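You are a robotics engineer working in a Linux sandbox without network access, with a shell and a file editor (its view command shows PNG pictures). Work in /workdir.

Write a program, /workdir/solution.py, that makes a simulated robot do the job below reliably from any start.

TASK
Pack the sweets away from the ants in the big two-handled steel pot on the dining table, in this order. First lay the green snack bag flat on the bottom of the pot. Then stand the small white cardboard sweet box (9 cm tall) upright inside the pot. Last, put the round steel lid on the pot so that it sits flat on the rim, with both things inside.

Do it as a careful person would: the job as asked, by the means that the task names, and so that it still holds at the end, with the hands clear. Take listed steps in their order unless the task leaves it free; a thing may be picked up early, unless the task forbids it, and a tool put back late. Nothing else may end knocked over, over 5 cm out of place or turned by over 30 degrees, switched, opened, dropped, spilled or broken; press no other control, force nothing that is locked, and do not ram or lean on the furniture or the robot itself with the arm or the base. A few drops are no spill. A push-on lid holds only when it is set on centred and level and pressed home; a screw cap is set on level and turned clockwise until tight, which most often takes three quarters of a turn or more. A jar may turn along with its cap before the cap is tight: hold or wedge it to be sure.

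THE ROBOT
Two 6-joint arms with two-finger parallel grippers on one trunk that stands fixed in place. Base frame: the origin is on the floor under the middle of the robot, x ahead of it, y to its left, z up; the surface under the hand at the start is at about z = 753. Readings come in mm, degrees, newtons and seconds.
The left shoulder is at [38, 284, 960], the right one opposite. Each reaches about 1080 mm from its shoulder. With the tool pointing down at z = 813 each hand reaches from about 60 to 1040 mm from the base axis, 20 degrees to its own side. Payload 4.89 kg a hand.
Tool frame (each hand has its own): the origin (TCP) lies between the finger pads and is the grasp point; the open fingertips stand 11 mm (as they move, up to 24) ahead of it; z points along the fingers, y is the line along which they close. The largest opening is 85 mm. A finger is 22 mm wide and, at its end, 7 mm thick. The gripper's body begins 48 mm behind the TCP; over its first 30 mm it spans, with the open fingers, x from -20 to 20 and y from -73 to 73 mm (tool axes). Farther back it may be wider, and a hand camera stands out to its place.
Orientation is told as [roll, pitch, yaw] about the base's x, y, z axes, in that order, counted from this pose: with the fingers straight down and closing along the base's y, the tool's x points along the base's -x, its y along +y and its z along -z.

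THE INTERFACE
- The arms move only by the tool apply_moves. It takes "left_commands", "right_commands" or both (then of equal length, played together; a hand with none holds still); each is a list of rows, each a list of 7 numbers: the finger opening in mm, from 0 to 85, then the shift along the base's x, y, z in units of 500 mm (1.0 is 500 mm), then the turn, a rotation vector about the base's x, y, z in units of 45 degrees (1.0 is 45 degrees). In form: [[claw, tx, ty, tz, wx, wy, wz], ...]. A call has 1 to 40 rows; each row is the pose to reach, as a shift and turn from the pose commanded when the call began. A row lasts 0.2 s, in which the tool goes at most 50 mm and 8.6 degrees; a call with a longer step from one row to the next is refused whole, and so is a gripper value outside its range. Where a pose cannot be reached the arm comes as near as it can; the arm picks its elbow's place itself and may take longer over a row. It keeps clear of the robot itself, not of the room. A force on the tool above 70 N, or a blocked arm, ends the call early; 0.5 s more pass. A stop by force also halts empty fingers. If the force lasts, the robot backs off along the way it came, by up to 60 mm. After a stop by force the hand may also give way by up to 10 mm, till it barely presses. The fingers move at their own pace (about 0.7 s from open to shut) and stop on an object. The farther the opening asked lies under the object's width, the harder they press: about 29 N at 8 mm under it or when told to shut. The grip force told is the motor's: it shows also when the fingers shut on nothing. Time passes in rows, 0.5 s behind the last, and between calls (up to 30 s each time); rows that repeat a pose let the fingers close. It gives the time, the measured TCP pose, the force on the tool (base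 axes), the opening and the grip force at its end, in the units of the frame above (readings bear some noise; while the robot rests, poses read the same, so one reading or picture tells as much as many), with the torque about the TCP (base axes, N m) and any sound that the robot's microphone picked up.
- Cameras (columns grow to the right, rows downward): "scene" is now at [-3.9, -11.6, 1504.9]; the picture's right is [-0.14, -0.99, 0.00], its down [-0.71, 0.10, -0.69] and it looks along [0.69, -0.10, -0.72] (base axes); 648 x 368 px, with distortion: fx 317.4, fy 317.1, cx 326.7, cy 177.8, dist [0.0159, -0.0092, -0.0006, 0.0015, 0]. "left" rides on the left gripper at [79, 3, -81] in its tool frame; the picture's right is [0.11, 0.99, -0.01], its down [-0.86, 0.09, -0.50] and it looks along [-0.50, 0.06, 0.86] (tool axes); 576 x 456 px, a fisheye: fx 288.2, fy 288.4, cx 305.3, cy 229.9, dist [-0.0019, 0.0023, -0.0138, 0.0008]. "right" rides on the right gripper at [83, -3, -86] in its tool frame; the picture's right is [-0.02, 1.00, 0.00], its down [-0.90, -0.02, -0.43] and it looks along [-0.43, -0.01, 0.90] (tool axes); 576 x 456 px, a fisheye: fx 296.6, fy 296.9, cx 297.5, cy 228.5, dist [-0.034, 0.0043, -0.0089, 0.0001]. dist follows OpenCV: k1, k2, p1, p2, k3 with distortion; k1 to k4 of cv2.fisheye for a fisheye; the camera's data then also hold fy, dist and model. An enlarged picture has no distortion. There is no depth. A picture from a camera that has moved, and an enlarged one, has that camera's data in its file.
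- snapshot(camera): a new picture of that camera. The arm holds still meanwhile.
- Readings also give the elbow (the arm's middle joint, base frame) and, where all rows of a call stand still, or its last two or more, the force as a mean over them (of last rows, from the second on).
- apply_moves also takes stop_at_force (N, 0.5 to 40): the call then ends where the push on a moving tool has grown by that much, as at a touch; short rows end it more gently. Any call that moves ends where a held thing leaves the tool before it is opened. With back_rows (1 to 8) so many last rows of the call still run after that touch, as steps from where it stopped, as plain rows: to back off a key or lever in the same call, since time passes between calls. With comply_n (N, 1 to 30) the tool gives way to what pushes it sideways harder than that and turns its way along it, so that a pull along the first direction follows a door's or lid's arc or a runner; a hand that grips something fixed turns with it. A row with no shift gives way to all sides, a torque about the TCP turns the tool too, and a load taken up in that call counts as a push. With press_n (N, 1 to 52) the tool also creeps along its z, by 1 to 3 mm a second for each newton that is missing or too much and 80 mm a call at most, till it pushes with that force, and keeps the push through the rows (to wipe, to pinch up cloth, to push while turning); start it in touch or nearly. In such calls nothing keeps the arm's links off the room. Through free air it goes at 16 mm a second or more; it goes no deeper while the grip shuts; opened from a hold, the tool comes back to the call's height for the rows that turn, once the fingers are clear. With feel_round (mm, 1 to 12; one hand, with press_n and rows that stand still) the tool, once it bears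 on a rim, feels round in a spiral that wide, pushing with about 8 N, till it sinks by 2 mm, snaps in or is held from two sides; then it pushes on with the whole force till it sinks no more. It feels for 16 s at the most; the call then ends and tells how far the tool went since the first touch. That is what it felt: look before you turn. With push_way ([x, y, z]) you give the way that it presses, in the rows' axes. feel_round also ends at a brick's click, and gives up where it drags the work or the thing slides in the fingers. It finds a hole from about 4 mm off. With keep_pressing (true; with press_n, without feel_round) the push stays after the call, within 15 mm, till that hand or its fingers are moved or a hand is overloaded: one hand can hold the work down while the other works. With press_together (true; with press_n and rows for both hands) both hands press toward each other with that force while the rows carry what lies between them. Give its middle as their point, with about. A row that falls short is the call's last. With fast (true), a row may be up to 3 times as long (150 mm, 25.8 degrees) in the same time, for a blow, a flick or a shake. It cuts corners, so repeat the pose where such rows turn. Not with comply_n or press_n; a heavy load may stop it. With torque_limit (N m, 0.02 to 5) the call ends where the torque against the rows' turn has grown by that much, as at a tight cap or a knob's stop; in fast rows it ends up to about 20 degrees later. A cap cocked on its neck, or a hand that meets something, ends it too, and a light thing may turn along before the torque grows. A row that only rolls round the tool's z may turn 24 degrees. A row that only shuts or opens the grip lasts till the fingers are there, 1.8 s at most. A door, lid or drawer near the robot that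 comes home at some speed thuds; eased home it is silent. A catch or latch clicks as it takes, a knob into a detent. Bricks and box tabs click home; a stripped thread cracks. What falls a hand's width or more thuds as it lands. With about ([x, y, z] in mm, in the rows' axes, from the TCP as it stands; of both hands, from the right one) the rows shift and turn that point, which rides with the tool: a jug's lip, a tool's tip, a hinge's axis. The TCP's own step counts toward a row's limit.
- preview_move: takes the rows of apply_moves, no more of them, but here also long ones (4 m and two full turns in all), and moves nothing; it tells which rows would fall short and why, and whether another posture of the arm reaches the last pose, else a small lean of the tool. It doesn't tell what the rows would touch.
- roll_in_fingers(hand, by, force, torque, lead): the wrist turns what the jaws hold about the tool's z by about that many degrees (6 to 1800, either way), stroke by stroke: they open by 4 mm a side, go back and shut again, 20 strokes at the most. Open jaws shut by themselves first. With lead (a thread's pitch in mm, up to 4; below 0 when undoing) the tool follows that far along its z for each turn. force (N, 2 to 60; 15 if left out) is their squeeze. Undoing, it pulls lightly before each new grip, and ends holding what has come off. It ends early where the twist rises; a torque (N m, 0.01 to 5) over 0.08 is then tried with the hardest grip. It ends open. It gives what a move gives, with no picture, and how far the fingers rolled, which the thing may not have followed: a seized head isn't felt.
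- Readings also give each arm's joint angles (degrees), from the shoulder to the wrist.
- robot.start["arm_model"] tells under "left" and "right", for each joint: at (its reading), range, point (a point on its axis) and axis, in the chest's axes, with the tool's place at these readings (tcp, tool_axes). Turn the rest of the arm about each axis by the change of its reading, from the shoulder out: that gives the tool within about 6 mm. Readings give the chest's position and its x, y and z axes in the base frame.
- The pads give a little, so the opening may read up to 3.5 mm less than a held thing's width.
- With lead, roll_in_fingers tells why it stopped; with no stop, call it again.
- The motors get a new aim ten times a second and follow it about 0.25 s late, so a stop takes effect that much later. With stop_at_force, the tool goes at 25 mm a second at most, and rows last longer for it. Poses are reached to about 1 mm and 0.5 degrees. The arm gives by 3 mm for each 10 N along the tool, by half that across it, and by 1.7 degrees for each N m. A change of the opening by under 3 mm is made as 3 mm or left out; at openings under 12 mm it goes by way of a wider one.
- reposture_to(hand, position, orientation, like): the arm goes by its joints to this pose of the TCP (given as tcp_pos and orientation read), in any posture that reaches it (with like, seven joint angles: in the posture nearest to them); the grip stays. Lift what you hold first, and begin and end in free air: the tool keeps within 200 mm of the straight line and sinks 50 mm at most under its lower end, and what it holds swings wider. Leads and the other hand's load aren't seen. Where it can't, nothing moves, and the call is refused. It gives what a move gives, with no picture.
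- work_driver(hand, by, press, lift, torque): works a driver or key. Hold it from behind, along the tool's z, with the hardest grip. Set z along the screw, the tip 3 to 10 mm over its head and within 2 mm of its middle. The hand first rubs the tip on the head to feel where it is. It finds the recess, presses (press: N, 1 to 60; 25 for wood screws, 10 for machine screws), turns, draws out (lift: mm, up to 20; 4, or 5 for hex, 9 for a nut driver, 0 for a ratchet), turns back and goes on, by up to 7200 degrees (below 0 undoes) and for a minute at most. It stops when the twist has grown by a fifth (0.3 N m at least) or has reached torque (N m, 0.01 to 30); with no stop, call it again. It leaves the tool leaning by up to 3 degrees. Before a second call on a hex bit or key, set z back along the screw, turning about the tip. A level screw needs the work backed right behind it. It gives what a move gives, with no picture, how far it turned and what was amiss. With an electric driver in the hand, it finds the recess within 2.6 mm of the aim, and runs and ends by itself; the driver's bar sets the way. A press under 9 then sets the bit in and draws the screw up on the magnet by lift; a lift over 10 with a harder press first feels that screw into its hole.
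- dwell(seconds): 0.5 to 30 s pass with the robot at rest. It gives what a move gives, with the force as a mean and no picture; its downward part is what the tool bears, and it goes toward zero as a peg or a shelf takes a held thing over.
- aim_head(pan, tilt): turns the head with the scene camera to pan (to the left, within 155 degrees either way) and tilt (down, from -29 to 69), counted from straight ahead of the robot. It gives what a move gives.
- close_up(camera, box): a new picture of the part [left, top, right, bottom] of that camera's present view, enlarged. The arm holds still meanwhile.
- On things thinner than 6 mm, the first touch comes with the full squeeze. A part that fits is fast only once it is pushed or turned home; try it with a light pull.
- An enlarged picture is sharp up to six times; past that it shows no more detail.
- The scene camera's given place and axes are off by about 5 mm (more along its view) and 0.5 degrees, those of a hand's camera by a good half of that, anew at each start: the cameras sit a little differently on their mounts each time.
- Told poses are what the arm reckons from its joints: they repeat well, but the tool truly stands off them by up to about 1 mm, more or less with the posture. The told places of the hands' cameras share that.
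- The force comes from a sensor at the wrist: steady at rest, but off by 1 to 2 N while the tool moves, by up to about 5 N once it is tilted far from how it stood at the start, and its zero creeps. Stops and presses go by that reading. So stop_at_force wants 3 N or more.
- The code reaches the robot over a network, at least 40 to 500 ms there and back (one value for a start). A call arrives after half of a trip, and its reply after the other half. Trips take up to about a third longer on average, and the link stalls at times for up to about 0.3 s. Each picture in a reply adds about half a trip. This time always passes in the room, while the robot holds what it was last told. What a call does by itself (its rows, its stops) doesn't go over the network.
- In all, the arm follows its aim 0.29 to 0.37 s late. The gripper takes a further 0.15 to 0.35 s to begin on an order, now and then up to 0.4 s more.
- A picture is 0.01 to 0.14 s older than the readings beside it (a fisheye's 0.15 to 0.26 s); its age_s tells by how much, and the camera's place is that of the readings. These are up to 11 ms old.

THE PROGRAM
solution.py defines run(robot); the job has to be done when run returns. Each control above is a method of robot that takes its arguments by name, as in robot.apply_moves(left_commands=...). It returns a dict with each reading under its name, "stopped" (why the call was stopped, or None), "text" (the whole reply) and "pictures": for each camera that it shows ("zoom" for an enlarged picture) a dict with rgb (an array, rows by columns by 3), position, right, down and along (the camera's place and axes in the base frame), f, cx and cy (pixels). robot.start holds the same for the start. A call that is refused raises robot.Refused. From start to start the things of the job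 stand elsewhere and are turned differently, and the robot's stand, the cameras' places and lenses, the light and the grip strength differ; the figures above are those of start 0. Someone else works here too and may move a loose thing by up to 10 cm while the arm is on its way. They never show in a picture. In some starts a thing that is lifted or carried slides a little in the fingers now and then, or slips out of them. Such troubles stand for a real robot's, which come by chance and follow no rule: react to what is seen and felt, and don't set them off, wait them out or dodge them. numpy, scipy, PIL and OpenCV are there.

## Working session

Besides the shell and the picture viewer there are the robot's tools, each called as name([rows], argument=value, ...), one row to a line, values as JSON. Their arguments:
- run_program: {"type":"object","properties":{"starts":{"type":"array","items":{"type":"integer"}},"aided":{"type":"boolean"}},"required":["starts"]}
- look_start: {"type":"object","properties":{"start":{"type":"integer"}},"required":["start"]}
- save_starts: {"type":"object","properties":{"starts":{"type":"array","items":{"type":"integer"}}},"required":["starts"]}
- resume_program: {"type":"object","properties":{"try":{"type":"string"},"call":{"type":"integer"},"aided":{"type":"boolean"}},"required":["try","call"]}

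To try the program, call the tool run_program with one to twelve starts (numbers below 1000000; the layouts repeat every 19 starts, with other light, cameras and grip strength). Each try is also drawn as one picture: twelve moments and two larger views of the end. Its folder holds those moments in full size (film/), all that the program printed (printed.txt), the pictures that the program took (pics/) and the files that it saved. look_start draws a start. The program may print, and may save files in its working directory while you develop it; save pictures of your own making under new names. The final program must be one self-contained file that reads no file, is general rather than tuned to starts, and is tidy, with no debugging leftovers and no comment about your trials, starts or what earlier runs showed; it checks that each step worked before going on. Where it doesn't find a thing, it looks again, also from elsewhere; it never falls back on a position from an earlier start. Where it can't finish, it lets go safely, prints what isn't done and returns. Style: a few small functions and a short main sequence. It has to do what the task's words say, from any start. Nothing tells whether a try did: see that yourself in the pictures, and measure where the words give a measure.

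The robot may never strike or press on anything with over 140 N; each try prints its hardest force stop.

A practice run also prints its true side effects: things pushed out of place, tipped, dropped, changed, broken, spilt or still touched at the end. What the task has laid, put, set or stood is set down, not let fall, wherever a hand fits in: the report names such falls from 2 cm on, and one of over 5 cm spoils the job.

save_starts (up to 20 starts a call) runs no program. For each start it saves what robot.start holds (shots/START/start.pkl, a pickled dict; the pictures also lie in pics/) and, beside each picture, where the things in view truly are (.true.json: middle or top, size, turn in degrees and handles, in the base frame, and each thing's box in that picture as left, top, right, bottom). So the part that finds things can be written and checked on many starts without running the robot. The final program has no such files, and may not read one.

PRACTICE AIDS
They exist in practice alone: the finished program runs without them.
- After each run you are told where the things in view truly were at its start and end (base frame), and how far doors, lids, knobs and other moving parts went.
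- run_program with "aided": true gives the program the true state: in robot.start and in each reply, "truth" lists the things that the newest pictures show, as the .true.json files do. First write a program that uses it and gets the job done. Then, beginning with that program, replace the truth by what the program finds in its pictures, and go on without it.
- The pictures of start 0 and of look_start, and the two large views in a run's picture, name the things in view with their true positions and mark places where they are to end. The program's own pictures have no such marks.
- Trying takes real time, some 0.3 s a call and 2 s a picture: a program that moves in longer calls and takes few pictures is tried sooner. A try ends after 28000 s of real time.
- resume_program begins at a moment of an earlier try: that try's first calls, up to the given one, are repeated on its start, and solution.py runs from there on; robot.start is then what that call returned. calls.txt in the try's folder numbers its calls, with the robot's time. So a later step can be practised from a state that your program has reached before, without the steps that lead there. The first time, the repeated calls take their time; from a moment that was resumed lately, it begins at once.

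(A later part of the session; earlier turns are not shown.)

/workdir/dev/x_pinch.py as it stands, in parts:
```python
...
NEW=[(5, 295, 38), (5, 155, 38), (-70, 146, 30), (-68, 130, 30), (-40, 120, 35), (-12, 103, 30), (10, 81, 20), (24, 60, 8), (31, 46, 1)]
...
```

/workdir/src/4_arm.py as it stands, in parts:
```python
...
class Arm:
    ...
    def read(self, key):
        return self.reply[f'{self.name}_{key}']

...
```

```bash
cd /workdir && cat src/4_arm.py; cat dev/x_pinch.py; cat dev/x_keys.py; cat dev/trace.py
```

```text
# ---------------------------------------------------------------- the arms

class Arm:
    """One arm with its gripper and camera."""

    MAX_STRETCH = 800

    def __init__(self, robot, name):
        self.robot, self.name, self.side = robot, name, 1 if name == 'left' else -1
        self.base = np.add(robot.start['chest position'], robot.start['arm_model'][name]['point'][0])
        self.rest = np.array([420, 500 * self.side, TABLE_HEIGHT + 420, 0, 0, 0])
        self.reply, self.width = robot.start, OPEN
        self.camera_error, self.table = np.zeros(6), None
        self.taken_at = None

    def read(self, key):
        return self.reply[f'{self.name}_{key}']

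    @property
    def pose(self):
        return np.r_[self.read('tcp_pos'), self.read('orientation')]

    def wrist(self, pose):
        return pose[..., :3] - 242 * tool_axes(pose[..., 3:])[..., 2] - self.base

    def posture(self, pose):
        """The arm's heading, its stretch from shoulder to wrist and its last joint's angle at the pose(s)."""
        frame, wrist = tool_axes(pose[..., 3:]), self.wrist(pose)
        heading = bearing(wrist) + self.side * np.degrees(np.arcsin(134 / np.maximum(135, flat_length(wrist))))
        across = way(heading + 90)
        link = unit(np.cross(frame[..., 2], across))
        stretch = np.linalg.norm(wrist - 100 * link + 134 * self.side * across, axis=-1)
        return heading, stretch, np.degrees(np.arctan2(-(link * frame[..., 1]).sum(-1), -(link * frame[..., 0]).sum(-1)))

    def reaches(self, pose, headroom=0):
        _, stretch, twist = self.posture(shifted(pose, headroom * UP))
        return (stretch < self.MAX_STRETCH) & (flat_length(self.wrist(pose)) > 250) & (abs(twist) < 155)

    def leaned(self, pose, pivot=(0, 0, 0)):
        """The pose, with the hand leaned toward the shoulder about a tool point as far as the reach demands."""
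        point = placed(pose, [pivot])[0]
        for lean in range(0, 60, 2):
            turn = turn_about(lean * way(bearing(point - self.base) - 90)) * turn_of(pose[3:])
            leaned = pose_with(point, pivot, angles_of(turn))
            if self.posture(leaned)[1] < self.MAX_STRETCH - 5:
                break
        return leaned

    def unwound(self, pose):
        """The pose as position, lean and yaw, with the yaw counted as the wrist can turn."""
        heading, _, twist = self.posture(pose)
        turn = turn_of(pose[3:])
        yaw = 2 * np.degrees(np.arctan2(*turn.as_quat()[2:]))
        lean = (turn * turn_about(-yaw * UP)).as_rotvec(degrees=True)
        return np.r_[pose[:3], lean[:2], heading + twist + wrap(yaw - heading - twist)]

    def play(self, poses, widths, slack=8, **options):
        """Go through the poses, one row each. Returns False where a touch stopped the hand."""
        for first in range(0, len(poses), 40):
            start, part = self.pose, poses[first:first + 40]
            turns = (turn_of(part[:, 3:]) * turn_of(start[3:]).inv()).as_rotvec(degrees=True)
            rows = np.c_[widths[first:first + 40], (part - start)[:, :3] / 500, turns / 45]
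            self.reply = self.robot.apply_moves(**{f'{self.name}_commands': rows.tolist()}, **options)
            self.width = rows[-1, 0]
            if 'left the tool' in str(self.reply['stopped']):
                self.taken_at = None
                raise Trouble('the load slipped out of the fingers')
            if self.reply['stopped']:
                return False
            require(np.linalg.norm((self.pose - part[-1])[:3]) < slack, f'the {self.name} hand fell short of its goal')
        return True

    def glide(self, *goals, width=None, step=40, **options):
        """Go through the goals in straight lines. Returns False where a touch stopped the hand."""
        path = [self.unwound(self.pose)]
        for goal in map(self.unwound, goals):
            change = goal - path[-1]
            count = max(np.linalg.norm(change[:3]) / step, (np.hypot(*change[3:5]) + abs(change[5])) / 8)
            path.extend(np.linspace(path[-1], goal, int(count) + 2)[1:])
        path = np.array(path[1:])
        path[:, 3:] = angles_of(turn_about(path[:, 3:] * [1, 1, 0]) * turn_about(path[:, 3:] * UP))
        return self.play(path, [self.width if width is None else width] * len(path), **options)

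    def move(self, *goals, **options):
        require(self.glide(*goals, **options), f'the {self.name} hand met something on its way')

    def travel(self, goal, height=CLEAR_HEIGHT, **options):
        """Go up to a clear height, across and down to the goal."""
        over = [self.leaned(np.r_[pose[:2], max(pose[2], height), pose[3:]]) for pose in (self.pose, goal)]
        self.move(*over, goal, **options)

    def touch_down(self, lowest):
        """Creep to the lowest pose until two touches in a row come at the same height."""
        height = np.inf
        for _ in range(5):
            require(not self.glide(lowest, step=0.8, stop_at_force=3.5), 'nothing was felt under the hand')
            if abs(self.pose[2] - height) < 1.5:
                break
            height = self.pose[2]

    def grip(self, width):
        self.play(np.array([self.pose] * 3), [width] * 3)
        return self.read('width')

    def set_down(self, pose, width):
        """Set the load down by touch at about this pose, open and draw back."""
        self.move(shifted(pose, 45 * UP), shifted(pose, 22 * UP), step=5, stop_at_force=7)
        self.touch_down(shifted(pose, -10 * UP))
        self.release(width)

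    def release(self, width):
        self.taken_at = None
        self.grip(width)
        self.move(shifted(self.pose, 55 * UP), step=8)

    def withdraw(self):
        """Put back what the hand still holds and go to the rest pose, out of the other arm's way."""
        if self.taken_at is not None:
            self.travel(self.leaned(shifted(self.taken_at, 120 * UP)), CARRY_HEIGHT, step=20)
            self.glide(self.taken_at, step=4, stop_at_force=5)
            self.release(min(self.read('width') + 25, OPEN))
        if np.linalg.norm(self.pose - self.rest) > 10:
            self.travel(self.rest)

    def view(self):
        view = View(self.robot.snapshot(camera=self.name)['pictures'][self.name], self.camera_error)
        view.hide_hand(self.pose, self.read('width'))
        return view

    def survey(self, point, stations):
        """Pictures of a point from stations given as (distance, turn, roll, pitch)."""
        views = []
        for distance, turn, roll, pitch in stations:
            sight = HAND_CAMERA + distance * np.array([-0.2, 0, 0.98])
            angles = angles_of(turn_of([roll, pitch, bearing(point - self.base)]) * turn_about(turn * UP))
            self.travel(self.leaned(pose_with(point, sight, angles), sight), width=OPEN, slack=200)
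            views.append(self.view())
        return views

OLD=[(5, 295, 38), (5, 145, 38), (-50, 138, 38), (-50, 119, 36), (-25, 106, 33), (-3, 88, 24), (13, 69, 14), (29, 42, 2)]
NEW=[(5, 295, 38), (5, 155, 38), (-70, 146, 30), (-68, 130, 30), (-40, 120, 35), (-12, 103, 30), (10, 81, 20), (24, 60, 8), (31, 46, 1)]
#        lean depth z0 z1 slow path
VARS=[(45, 8, 0, 7, 1, NEW),(45, 8, 4, 12, 3, NEW),(55, 8, 2, 10, 3, NEW),(55, 11, 1, 10, 3, NEW)]
def run(robot):
    np.set_printoptions(precision=0,suppress=True,linewidth=200,legacy='1.25')
    k=which(robot)%len(VARS); lean,depth,z0,z1,slow,path=VARS[k]; LAYING[:]=path
    T={}; n=[0]
    def note(r): T.update({t['name']:t for t in r['truth'] if 'centre' in t}); return r
    def snap(box=(190,170,420,380)):
        r=note(robot.close_up(camera=arm.name,box=list(box))); cv2.imwrite('c%d.png'%n[0],r['pictures']['zoom']['rgb'][...,::-1]); n[0]+=1
    note(robot.start); job=Job(robot); job.make_way(); note(robot.snapshot(camera='scene'))
    p=T['stock pot']; job.table=p['foot_top_z'][0]; job.pot=np.r_[p['centre'][:2],job.table+150,118]
    C=np.array(T['coconut candy bag']['corners']); m=C[np.argsort(-C[:,1])[:2]].mean(0); outward=unit((m-C.mean(0))*[1,1,0]); seal=job.on_table(m); flip=1
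    arm=job.nearest(job.pot)
    def pose(distance, height, width=PINCH_WIDTH): return pinch_pose(seal + distance * outward + height * UP, bearing(outward), flip, lean, width)
    arm.travel(pose(6, 25), width=PINCH_WIDTH); h=5.7
    arm.move(pose(6, h+z0),pose(-depth, h+z0), step=4); f=arm.read('ft_force'); snap()
    widths=[w for w in (26,20,14,8) for _ in range(slow)]+[0]*4
    arm.play(np.array([pose(-depth, h+z0 + (z1-z0) * (1 - w / PINCH_WIDTH), w) for w in widths]), widths); snap()
    arm.move(shifted(arm.pose, 110 * UP - 30 * outward), step=12)
    over, lowered, *laying = laying_path(job, arm, flip)
    arm.travel(over, over[2], step=30); snap()
    B=T['coconut candy bag']; rel=(np.array(B['centre'])-arm.pose[:3])@tool_axes(arm.pose[3:])-[0,0,24]; w=arm.read('width')
    arm.move(lowered, step=15); arm.glide(*laying, step=5, stop_at_force=9); snap(); arm.release(PINCH_WIDTH)
    arm.travel(arm.leaned(np.r_[job.pot[:2],job.pot[2]+110,0,0,bearing(job.floor-arm.base)]),width=85); snap((190,40,420,250))
    B=T['coconut candy bag']
    print('VAR',k,'force',f,'w',w,'hang',rel,'short %.0f'%(68-depth-np.linalg.norm(rel)),'top',B['top_z']-job.table-5,'off %.0f'%flat_length(B['centre']-job.floor),np.array(B['corners'])[:,2]-job.table-5,file=open('out.txt','w'))
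KEYS= {0: [577.6, 199.6, 1147.3], 1: [541.7, 306.3, 1078.0], 2: [603.5, 280.3, 1066.9], 3: [654.9, 419.8, 1112.6], 4: [534.4, 327.8, 1051.3], 5: [541.8, 144.4, 1161.5], 6: [674.3, 324.0, 1074.4], 7: [530.7, 181.6, 1160.2], 8: [536.1, 160.3, 1145.6], 9: [500.4, 251.5, 1169.8], 10: [532.5, 283.6, 1095.9], 11: [550.7, 104.8, 1128.8], 12: [580.5, 283.6, 1052.3], 13: [528.7, 184.7, 1119.2], 14: [594.5, 341.8, 1089.6], 15: [510.6, 230.8, 1148.0], 16: [601.6, 391.3, 1060.2], 17: [550.0, 110.8, 1113.2], 18: [546.3, 343.4, 1142.6]}
def which(robot): return min(KEYS,key=lambda k:np.linalg.norm(np.array(KEYS[k])-robot.start['left_tcp_pos']))


# ================= DEV TRACE (appended for practice only)
import json, traceback
_LOG=[]; _J={}; _T={}
class _R:
    def __init__(s,r): s._r=r
    def __getattr__(s,k): return getattr(s._r,k)
    def snapshot(s,**k): return s.note(s._r.snapshot(**k))
    def close_up(s,**k): return s.note(s._r.close_up(**k))
    def note(s,r):
        _T.clear(); _T.update({t['name']:t for t in r.get('truth') or [] if 'centre' in t}); return r
def _truth(f):
    t=_T.get(dict(see_pot='stock pot',see_lid='pot lid',see_bag='coconut candy bag',see_box='sweet box')[f])
    return '' if not t else '| T %s %s'%(t['centre'],'top %d z %s'%(t['top_z']-_J['job'].table,[int(c[2]-_J['job'].table) for c in t['corners']]) if 'corners' in t else 'yaw %s tilt %s'%(t['yaw'],t['tilt']))
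def _t(): return round(max(a.reply['t'] for a in _J['job'].arms))
def _f(x): return None if x is None else np.round(x,1).tolist()
_vi=View.__init__
def _vinit(self,picture,error):
    _vi(self,picture,error); self.n=len(_LOG)
    cv2.imwrite(f'v{self.n:02d}.png',picture['rgb'][...,::-1])
    _LOG.append(dict(pic={k:(v.tolist() if hasattr(v,'tolist') else v) for k,v in picture.items() if k!='rgb'},err=error,pose=None,truth=dict(_T)))
View.__init__=_vinit
_hh=View.hide_hand
def _hide(self,pose,width): _hh(self,pose,width); _LOG[self.n].update(pose=pose.tolist(),width=width)
View.hide_hand=_hide
_S=[]
_fit=fit
def fit(*a,**k):
    r=_fit(*a,**k); _S.append(round(float(r[1]),2)); _J['fit']=r[0]
    if k.get('calibrate'): print(_t(),'cal',_f(r[0]),_S[-1],_f(a[0][0].error))
    return r
_match=match
def match(*a,**k):
    r=_match(*a,**k); _S.append('m%.2f'%r[0][0]); return r
def _wrap_see(f):
    def g(views,near,span):
        _S.clear(); r=f(views,near,span); print(_t(),f.__name__,'v%d+%d'%(views[0].n,len(views)),_f(r),*_S,_truth(f.__name__) if len(views)>1 else '')
        _J['calls'].append((f.__name__,[v.n for v in views],_f(near),span)); return r
    return g
see_pot,see_lid,see_bag,see_box=map(_wrap_see,(see_pot,see_lid,see_bag,see_box))
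_un=unmoved
def unmoved(view,outline,thing,**k):
    r=_un(view,outline,thing,**k); print(_t(),'unmoved',outline.__name__,'v%d'%view.n,r,_S[-1],_f((_J['fit']-thing)[:2])); return r
_bp=best_plan
def best_plan(plans,name):
    plans=list(plans); r=_bp(plans,name); print(_t(),'plan',name,round(max(p[0] for p in plans),1),r[0].name,*[np.round(x).astype(int).tolist() for x in r[1:]]); return r
_play=Arm.play
def _pl(self,poses,widths,**o):
    try: return _play(self,poses,widths,**o)
    finally:
        if self.reply.get('stopped'): print(_t(),'STOP',self.name,'left',_f((self.pose-poses[-1])[:3]),_f(self.read('ft_force')),'' if 'stop_at_force' in o else self.reply['stopped'])
        elif 'reach' in self.reply.get('text',''): print(_t(),'REACH',_f(poses[-1]),_f(self.pose),[l[:200] for l in self.reply['text'].split('\n') if 'reach' in l])
        if 'heard' in self.reply.get('text',''): print(_t(),[l[:200] for l in self.reply['text'].split('\n') if 'heard' in l])
Arm.play=_pl
_gr=Arm.grip
def _grip(self,w): r=_gr(self,w); print(_t(),'grip',_f(w),r,self.read('finger_force')); return r
Arm.grip=_grip
_ji=Job.__init__
def _jinit(self,robot): _ji(self,robot); _J['job']=self
Job.__init__=_jinit
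_run=run
def run(robot):
    _J['calls']=[]
    with open('out.txt','w') as f, contextlib.redirect_stdout(f):
        try: _run(_R(robot))
        except Exception: print(traceback.format_exc())
    json.dump(dict(views=_LOG,calls=_J['calls']),open('log2.json','w'),default=lambda a:a.tolist())
    print(*[l for l in open('out.txt') if not l[0].isdigit()],sep='',end='')
```

```bash
cd /workdir && cat src/5_job.py
```

```text
# ---------------------------------------------------------------- looking around

AROUND = [(330, 0, 0, 0), (330, 0, 22, -5), (330, 0, 0, -28), (330, 0, -22, -5)]
INTO_POT = [(250, -50, 12, 0), (250, 50, -12, 0), (300, 0, 0, 0)]


class Job:
    """The robot and what it has seen. `bag`, `box` and `lid` are set only while they are in or on the pot."""

    def __init__(self, robot):
        self.robot, self.arms = robot, [Arm(robot, 'left'), Arm(robot, 'right')]
        self.table, self.pan, self.overview = TABLE_HEIGHT, None, None
        self.pot = self.pot_from_head = self.bag = self.box = self.lid = None
        self.lid_place = self.free_place = None

    def on_table(self, thing):
        return np.r_[thing[:2], self.table]

    @property
    def floor(self):
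        return self.on_table(self.pot) + POT_FLOOR * UP

    def nearest(self, thing):
        return min(self.arms, key=lambda arm: flat_length(thing[:3] - arm.base))

    def make_way(self, arm=None):
        """Withdraw every arm but the given one."""
        for other in self.arms:
            if other is not arm:
                other.withdraw()
        return arm

    def head_view(self, pan=0):
        if pan != self.pan:
            self.robot.aim_head(pan=pan, tilt=46)
            self.pan = pan
        return View(self.robot.close_up(camera='scene', box=[144, 58, 504, 268])['pictures']['zoom'], np.zeros(6))

    def leads(self, see, name):
        """Places worth a closer look: where the head camera sees the thing, then a search pattern."""
        for pan in (0, -25, 25):
            if pan:
                self.make_way()
            found = see([self.head_view(pan) if pan else self.overview], self.on_table(720 * way(pan)), 480)
            if found is not None:
                yield self.on_table(found)
        yield from map(self.on_table, itertools.product((550, 780), (-400, -200, 0, 200)))
        raise Lost(f'the {name} was not found')

    def locate(self, see, name, height, stations=AROUND):
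        """A thing's values, with the hand camera's views that show it."""
        for near in self.leads(see, name):
            for _ in range(2):
                views = self.make_way(self.nearest(near)).survey(near + height * UP, stations)
                found = see(views, near, 130)
                if found is None:
                    break
                if flat_length(found[:3] - near) < 60:
                    return found, views
                near = self.on_table(found)

    def calibrate(self, arm):
        """Find the table's height and the hand camera's mounting error from views of the lid."""
        stations = [(290, -85, 0, 0), (330, 0, 0, -25), (290, 85, 0, 0), (400, 0, 20 * arm.side, 12)]
        for near in self.leads(see_lid, 'lid'):
            arm.camera_error[:] = 0
            views = self.make_way(arm).survey(near, stations)
            guess = np.r_[match(views, near, 130, lid_shape)[0][1], LID_RADIUS, 0, 0]
            lid, support = fit(views, lid_outline, guess, [20, 20, 15, 3, 0.02, 0.02], (12, 8, 4, 2, 2), calibrate=True)
            if support > 0.8:
                arm.table, self.lid_place = lid[2], lid[:3]
                self.table = np.mean([arm.table for arm in self.arms if arm.table])
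                return

    def take_stock(self):
        """See where the pot stands and what is in it or on it."""
        self.make_way()
        self.overview = self.head_view()
        for arm in self.arms:
            if not arm.table:
                self.calibrate(arm)
        rim, views = self.locate(see_pot, 'pot', POT_HEIGHT, INTO_POT)
        self.lid = see_lid(views, rim[:3], 60) if stands(self.box) else None
        if self.lid is None:
            self.pot, self.pot_from_head = rim, see_pot([self.overview], self.on_table(rim), 130)
            self.bag = see_bag(views, self.floor, 70)
            box = see_box(views, self.floor, 100) if self.bag is not None else None
            self.box = box if box is not None and off_bag(self.bag, box[:3]) > -10 else None

    def obstacles(self, views, thing):
        """Points on the upper edges of the pot and of what stands round a thing."""
        return np.vstack([standing_edges(views, self.on_table(thing), 200), circle(self.pot[:3], self.pot[3] - 2, 150)[0]])

    def check_pot(self):
        """Make sure with the head camera that the pot still stands where it was measured."""
        if self.pot_from_head is not None:
            require(unmoved(self.head_view(), near_rim, self.pot_from_head, light=0.2), 'the pot is no longer where it was')


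def unmoved(view, outline, thing, light=1.0):
    now, support = fit([view], outline, thing, [4, 4, 2] + [0.5] * (len(thing) - 3), (6, 5, 3), light)
    return support > 0.6 and flat_length(now - thing) < 6


def room(pose, width, obstacles):
    """How far the hand stays from the obstacles, sideways or above them."""
    gaps = placed(pose, hand_outline(width))[:, None] - obstacles
    return np.maximum(flat_length(gaps), gaps[..., 2]).min()


def room_in_pot(points, pot):
    """How far each set of points stays from the pot's wall and rim."""
    inside, above = pot[3] - POT_WALL - flat_length(points - pot[:3]), points[..., 2] - pot[2]
    return np.where(above < 0, inside, np.hypot(np.maximum(inside, 0), above)).min(-1)


def best_plan(plans, name):
    """The best of the plans, each of which begins with its merit."""
    plans = list(plans)
    require(plans, f'no hand can get at the {name} and bring it to the pot')
    return max(plans, key=lambda plan: plan[0])[1:]


# ---------------------------------------------------------------- the bag

PINCH_WIDTH, PINCH_LEAN, PINCH_DEPTH = 32, 45, 8

# The fingertips' way into the pot: distance from its middle toward the shoulder, height over its floor, lean.
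# The hanging bag's far end meets the floor by the far wall, then the held end is drawn back and down.
LAYING = [(5, 295, 38), (5, 145, 38), (-50, 138, 38), (-50, 119, 36), (-25, 106, 33), (-3, 88, 24), (13, 69, 14), (29, 42, 2)]


def pinch_pose(point, heading, flip, lean, width):
    """The pose with the lower fingertip at the point and the hand leaned toward the heading."""
    return pose_with(point, [0, flip * width / 2, tip(width)], [-flip * lean, 0, heading - 90 * flip])


def laying_path(job, arm, flip):
    heading, path = bearing(arm.base - job.floor), []
    for distance, height, lean in LAYING:
        pose = pinch_pose(job.floor + distance * way(heading) + height * UP, heading, flip, lean, 0)
        pose = arm.leaned(pose, [0, 0, tip(0)])
        path.append(shifted(pose, min(room_in_pot(placed(pose, hand_outline(0)), job.pot) - 6, 0) * way(heading)))


def bag_plans(job, bag, obstacles):
    """The ways to pinch one of the bag's seals. Over the lid, the leaning hand is sure to find room."""
    middles, _, normals = bag_sides(bag)
    for arm, end, flip in itertools.product(job.arms, (1, 3), (1, -1)):
        seal, outward = job.on_table(middles[end]), normals[end]
        grasp = pinch_pose(seal + 10 * outward + 6 * UP, bearing(outward), flip, PINCH_LEAN, PINCH_WIDTH)
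        free = room(grasp, PINCH_WIDTH, obstacles)
        if free > 5 and arm.reaches(grasp, 110) and arm.reaches(laying_path(job, arm, flip)).all():
            merit = min(free, 40) + 15 * outward @ unit(job.lid_place - seal) + 15 * (arm is job.nearest(job.pot))
            yield merit - abs(arm.posture(grasp)[2]) / 50, arm, seal, outward, flip


def pinch_bag(arm, bag, seal, outward, flip):
    """Feel for the table beside the seal, slide one finger under the seal and close the other on it."""
    def pose(distance, height, width=PINCH_WIDTH):
        return pinch_pose(seal + distance * outward + height * UP, bearing(outward), flip, PINCH_LEAN, width)

    arm.travel(pose(10, 45), width=PINCH_WIDTH)
    require(unmoved(arm.view(), bag_outline, bag), 'the bag is no longer where it was')
    arm.move(pose(10, 12), step=5, stop_at_force=5)
    arm.touch_down(pose(10, -6))
    height = arm.pose[2] - pose(10, 0)[2] + 2
    arm.move(pose(10, height))
    require(unmoved(arm.view(), bag_outline, bag), 'the bag is no longer where it was')
    arm.move(pose(-PINCH_DEPTH, height), step=4)
    widths = [26, 20, 14, 8, 0, 0, 0, 0]
    arm.play(np.array([pose(-PINCH_DEPTH, height + 7 * (1 - width / PINCH_WIDTH), width) for width in widths]), widths)
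    arm.taken_at = arm.pose
    arm.move(shifted(arm.pose, 110 * UP - 30 * outward), step=12)


def holds_bag(arm):
    view = arm.view()
    ahead = placed(arm.pose, list(itertools.product([0], range(-16, 17, 2), range(34, 80, 4))))
    return (sample(view.tints, view.project(ahead)[None]) @ GREEN).mean() > 0.05


def lay_bag(job):
    """lay the bag flat in the pot"""
    bag, views = job.locate(see_bag, 'bag', SEAL_HEIGHT)
    job.free_place = job.on_table(bag)
    arm, seal, outward, flip = best_plan(bag_plans(job, bag, job.obstacles(views, bag)), 'bag')
    pinch_bag(job.make_way(arm), bag, seal, outward, flip)
    over, lowered, *laying = laying_path(job, arm, flip)
    arm.travel(over, over[2], step=30)
    if not holds_bag(arm):
        arm.taken_at = None
        raise Trouble('the bag is not in the fingers')
    job.check_pot()
    arm.move(lowered, step=15)
    arm.move(*laying[:-1], step=5, stop_at_force=9)
    arm.glide(laying[-1], step=5, stop_at_force=9)
    arm.release(PINCH_WIDTH)


# ---------------------------------------------------------------- the box

GRIP_DEPTH = 12


def box_pose(top, turn, width, pitch, yaw):
    """The pose(s) that hold a box, turned so, by its top end; pitch and yaw are the hand's against the box."""
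    hand = turn * turn_of(np.stack(np.broadcast_arrays(0, pitch, yaw), -1))
    return pose_with(top - turn.apply(GRIP_DEPTH * UP), [0, 0, tip(width) - 6], angles_of(hand))


def spot_in_pot(job, arm, size, pitch):
    """The pose with the most room in which to stand the box (width between the fingers, depth, height) beside the bag."""
    width, depth, height = size
    heading, radius, skew = (grid.ravel() for grid in np.meshgrid(range(0, 360, 8), range(56, 90, 3), [-15, 0, 15, 165, 180, 195]))
    feet = job.floor + radius[:, None] * way(heading)
    poses = box_pose(feet + height * UP, Rotation.identity(), width, pitch, heading + skew)
    reached = arm.reaches(poses, 60)
    if not reached.any():
        return -np.inf, None
    poses, feet = poses[reached], feet[reached]
    ring = chain(np.array([(1, 1, 0), (1, -1, 0), (-1, -1, 0), (-1, 1, 0), (1, 1, 0)]) * [depth / 2, width / 2, 0], 12)
    soles = placed(np.c_[feet, poses[:, 3:] * UP], ring)
    hands = placed(poses, hand_outline(width + 10))
    free = np.minimum.reduce([off_bag(job.bag, soles).min(-1), room_in_pot(soles, job.pot), room_in_pot(hands, job.pot)])
    return free.max(), poses[free.argmax()]


def box_plans(job, box, obstacles):
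    """The ways to take the box. One that lies, or is hemmed in, is first stood where the bag was."""
    turn = box_turn(box)
    top = box[:3] + turn.apply(box[6] / 2 * UP)
    obstacles = obstacles[(abs(turn.inv().apply((obstacles - box[:3]) * [1, 1, 0])) > box[4:7] / 2 + 11).any(1)]
    stood_free = stands(box) and flat_length(box[:3] - job.free_place) < 30
    for arm, across, pitch in itertools.product(job.arms, (0, 1), [-65, -55, -45, *range(-32, 33, 8)]):
        width, depth = box[4 + across], box[5 - across]
        in_pot, spot = spot_in_pot(job, arm, (width, depth, box[6]), pitch) if pitch > -45 else (-np.inf, None)
        outside = box_pose(job.free_place + box[6] * UP, Rotation.identity(), width, pitch, bearing(job.free_place))
        for yaw in (90 - 90 * across, 270 - 90 * across):
            grasp = box_pose(top, turn, width, pitch, yaw)
            free = room(grasp, width + 18, obstacles) - 4
            if free > 1 and tool_axes(grasp[3:])[2, 2] < -0.65 and arm.reaches(grasp, 80):
                ease = min(free, 40) / 20 - abs(pitch) / 20 - abs(arm.posture(grasp)[2]) / 200 + (arm is job.nearest(box))
                if in_pot > 0:
                    yield min(free, in_pot, 15) + ease, arm, width, grasp, spot
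                if not stood_free and arm.reaches(outside, 60):
                    yield min(free, 15) / 2 - 7 + ease, arm, width, grasp, outside


def take(arm, name, outline, thing, grasp, width, squeeze):
    """Go down round a thing that is so wide, making sure that it is still there, grip it and lift it."""
    arm.travel(shifted(grasp, 35 * UP), width=width + 18)
    require(unmoved(arm.view(), outline, thing), f'the {name} is no longer where it was')
    arm.move(grasp, step=5, stop_at_force=5)
    require(unmoved(arm.view(), outline, thing), f'the {name} is no longer where it was')
    if abs(arm.grip(width - squeeze) - width) > squeeze - 1.5:
        arm.release(width + 18)
        raise Trouble(f'the {name} is not in the fingers')
    arm.taken_at = grasp
    arm.move(shifted(grasp, 25 * UP), step=8)


def stand_box(job):
    """stand the box upright in the pot"""
    if job.box is None:
        box, views = job.locate(see_box, 'box', BOX_SIZE[2])
        obstacles = job.obstacles(views, box)
    else:
        box, obstacles = job.box, circle(job.pot[:3], job.pot[3] - POT_WALL, 150)[0]
    arm, width, grasp, spot = best_plan(box_plans(job, box, obstacles), 'box')
    take(job.make_way(arm), 'box', box_outline, box, grasp, width, 7)
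    inward = 15 * way(bearing(job.pot[:3] - spot[:3]))
    arm.travel(arm.leaned(shifted(spot, 180 * UP + inward), [0, 0, 60]), CARRY_HEIGHT, step=30)
    job.check_pot()
    arm.set_down(spot, width + 10)


# ---------------------------------------------------------------- the lid

LID_HOVER = 50


def lid_plans(job, lid):
    def pose(lid):
        turn = turn_of([lid[4], lid[5], 0]) * turn_of([0, pitch, bearing(lid[:3] - arm.base)])
        return pose_with(on_lid(lid, KNOB_MIDDLE * UP), [0, 0, 9], angles_of(turn))

    for arm, pitch in itertools.product(job.arms, range(0, -40, -3)):
        grasp, seat = pose(lid), pose(np.r_[job.pot, 0, 0])
        if arm.reaches(grasp, 60) and arm.reaches(seat, LID_HOVER + 15) and arm.reaches(grasp, seat[2] - grasp[2] + LID_HOVER + 15):
            yield pitch + (arm is job.nearest(job.pot)), arm, grasp, seat


def lid_sits(job):
    return job.lid is not None and flat_length(job.lid[:3] - job.pot[:3]) < 4.5 and np.hypot(*job.lid[4:]) < 2.5


def put_lid(job):
    """put the lid flat on the pot's rim"""
    lid = job.lid if job.lid is not None else job.locate(see_lid, 'lid', 0)[0]
    arm, grasp, seat = best_plan(lid_plans(job, lid), 'lid')
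    take(job.make_way(arm), 'lid', lid_outline, lid, grasp, 2 * KNOB_RADIUS, 12)
    arm.travel(shifted(seat, LID_HOVER * UP), seat[2] + LID_HOVER, step=25)
    job.check_pot()
    arm.set_down(seat, 70)


# ---------------------------------------------------------------- the job

ROUNDS = 14


def steps_left(job):
    done = {lay_bag: job.bag is not None, stand_box: stands(job.box), put_lid: lid_sits(job)}
    return [step for step in done if not done[step]]


def run(robot):
    job = Job(robot)
    for rounds_left in reversed(range(ROUNDS)):
        try:
            job.take_stock()
            if not steps_left(job) or not rounds_left:
                break
            steps_left(job)[0](job)
        except (Trouble, robot.Refused) as trouble:
            print(f'Trouble: {trouble}.')
            if isinstance(trouble, Lost):
                break
    for arm in job.arms:
        with contextlib.suppress(Trouble, robot.Refused):
            arm.withdraw()
    print('Not done: ' + '; '.join(step.__doc__ for step in steps_left(job)) if steps_left(job) else 'Done.')
```

```bash
cd /workdir && ls runs/015_start38 runs/015_start38/film; cat runs/015_start38/calls.txt | cut -c1-260; cat runs/015_start38/printed.txt | tail -20; cat dev/mont.py
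```

```text
runs/015_start38:
c0.png
c1.png
calls.txt
film
film.png
pics
printed.txt
solution.py

runs/015_start38/film:
00_0s.png
01_6s.png
02_6s.png
03_6s.png
04_6s.png
05_12s.png
06_12s.png
07_19s.png
08_19s.png
09_30s.png
10_30s.png
11_30s.png
1 2.7 s apply_moves
2 5.6 s apply_moves
3 6.0 s snapshot
4 11.8 s apply_moves
5 14.5 s apply_moves
6 14.9 s close_up
7 19.3 s apply_moves
8 19.7 s close_up
9 23.0 s apply_moves
10 29.8 s apply_moves
Traceback (most recent call last):
  File "solution.py", line 922, in run
    arm.travel(over, over[2], step=30); snap()
    ~~~~~~~~~~^^^^^^^^^^^^^^^^^^^^^^^^
  File "solution.py", line 512, in travel
    self.move(*over, goal, **options)
    ~~~~~~~~~^^^^^^^^^^^^^^^^^^^^^^^^
  File "solution.py", line 507, in move
    require(self.glide(*goals, **options), f'the {self.name} hand met something on its way')
            ~~~~~~~~~~^^^^^^^^^^^^^^^^^^^
  File "solution.py", line 504, in glide
    return self.play(path, [self.width if width is None else width] * len(path), **options)
           ~~~~~~~~~^^^^^^^^^^^^^^^^^^^^^^^^^^^^^^^^^^^^^^^^^^^^^^^^^^^^^^^^^^^^^^^^^^^^^^^
  File "solution.py", line 489, in play
    raise Trouble('the load slipped out of the fingers')
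<run_path>.Trouble: the load slipped out of the fingers
import sys,numpy as np
from PIL import Image, ImageDraw
# usage: mont.py out cols cellw files...
out=sys.argv[1]; cols=int(sys.argv[2]); w=int(sys.argv[3]); fs=sys.argv[4:]
ims=[Image.open(f).convert('RGB') for f in fs]
ims=[i.resize((w,int(i.height*w/i.width)),Image.LANCZOS) for i in ims]
rows=[ims[i:i+cols] for i in range(0,len(ims),cols)]
H=[max(i.height for i in r) for r in rows]
M=Image.new('RGB',(cols*w,sum(H)));y=0;k=0
for r,h in zip(rows,H):
    for j,i in enumerate(r):
        M.paste(i,(j*w,y)); p=fs[k].split('/'); ImageDraw.Draw(M).text((j*w+2,y+2),(p[1][-12:]+' ' if len(p)>2 else '')+p[-1][:-4],fill=(255,255,0));k+=1
    y+=h
M.save(out)
```

```bash
cd /workdir && python3 dev/mont.py dev/v.png 2 700 runs/015_start38/film/07_19s.png runs/015_start38/film/11_30s.png runs/015_start38/c0.png runs/015_start38/c1.png
```

```text
(no output)
```

View /workdir/dev/v.png

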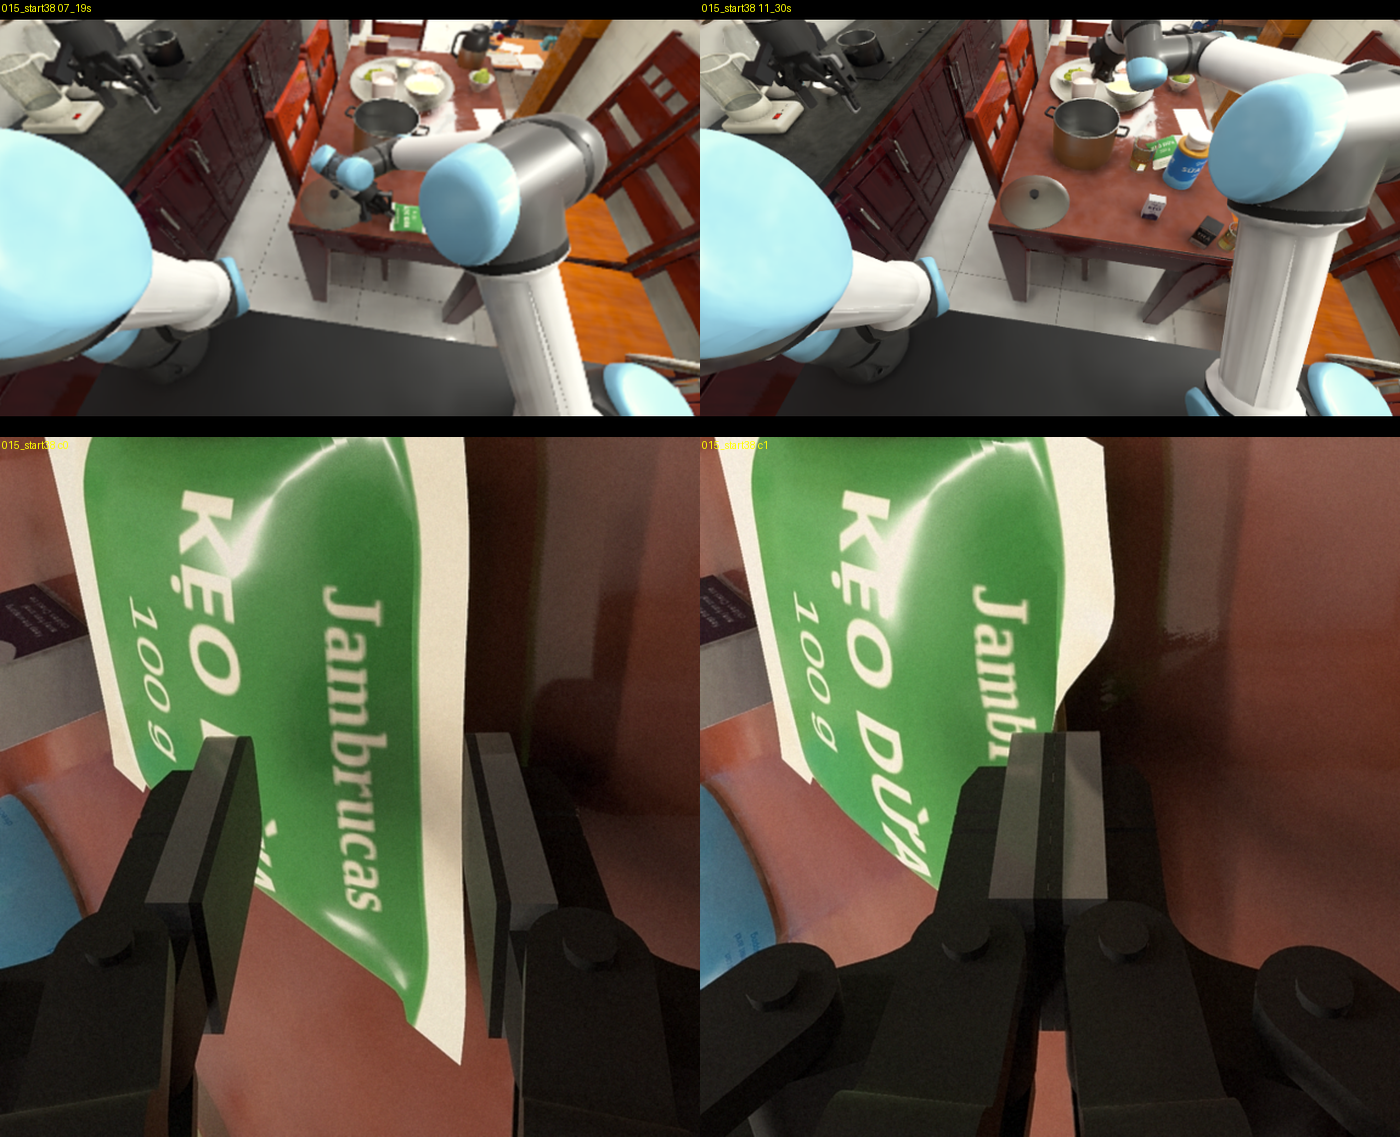

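```bash
cd /workdir && python3 dev/mont.py dev/v.png 4 380 $(for s in 39 42 41 44; do for c in 1 2 3 4; do echo runs/015_start$s/c$c.png; done; done)
```

```text
(no output)
```

View /workdir/dev/v.png

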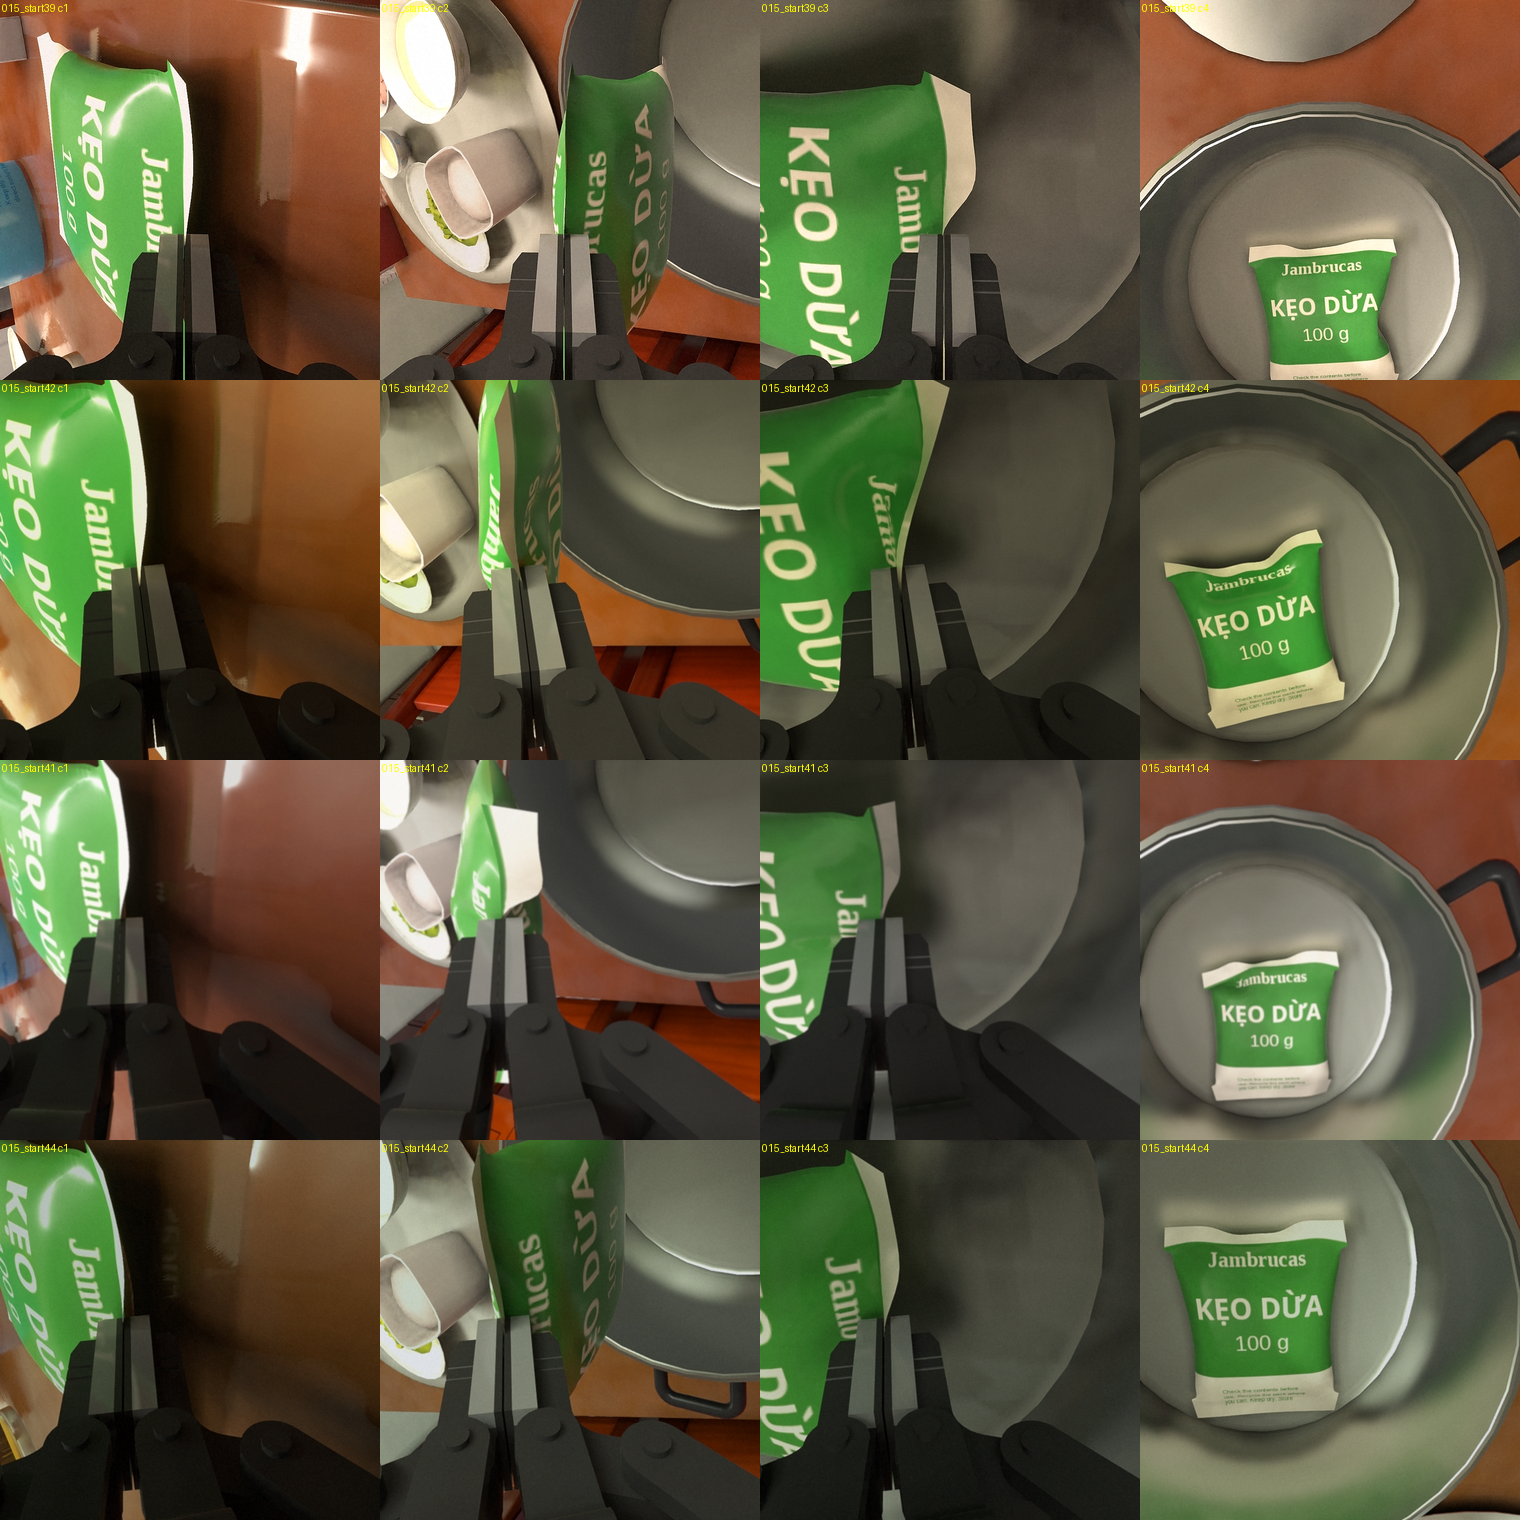

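```bash
cd /workdir && cat dev/mk.sh && python3 - <<'E'
import re
s=open('dev/x_pinch.py').read()
s=re.sub(r'VARS=.*', 'VARS=[(50, 12, 1, 10, 2, NEW),(50, 16, 0, 11, 2, NEW),(55, 15, 0, 10, 2, NEW),(45, 13, 1, 11, 2, NEW)]', s, 1)
open('dev/x_pinch.py','w').write(s)
E
sh dev/mk.sh dev/x_keys.py dev/x_pinch.py
```

```text
cd /workdir; cat src/[1-5]*.py "$@" > solution.py; python -c "import ast;ast.parse(open('solution.py').read())"; wc -l solution.py
927 solution.py<stdin>:3: DeprecationWarning: 'count' is passed as positional argument
```

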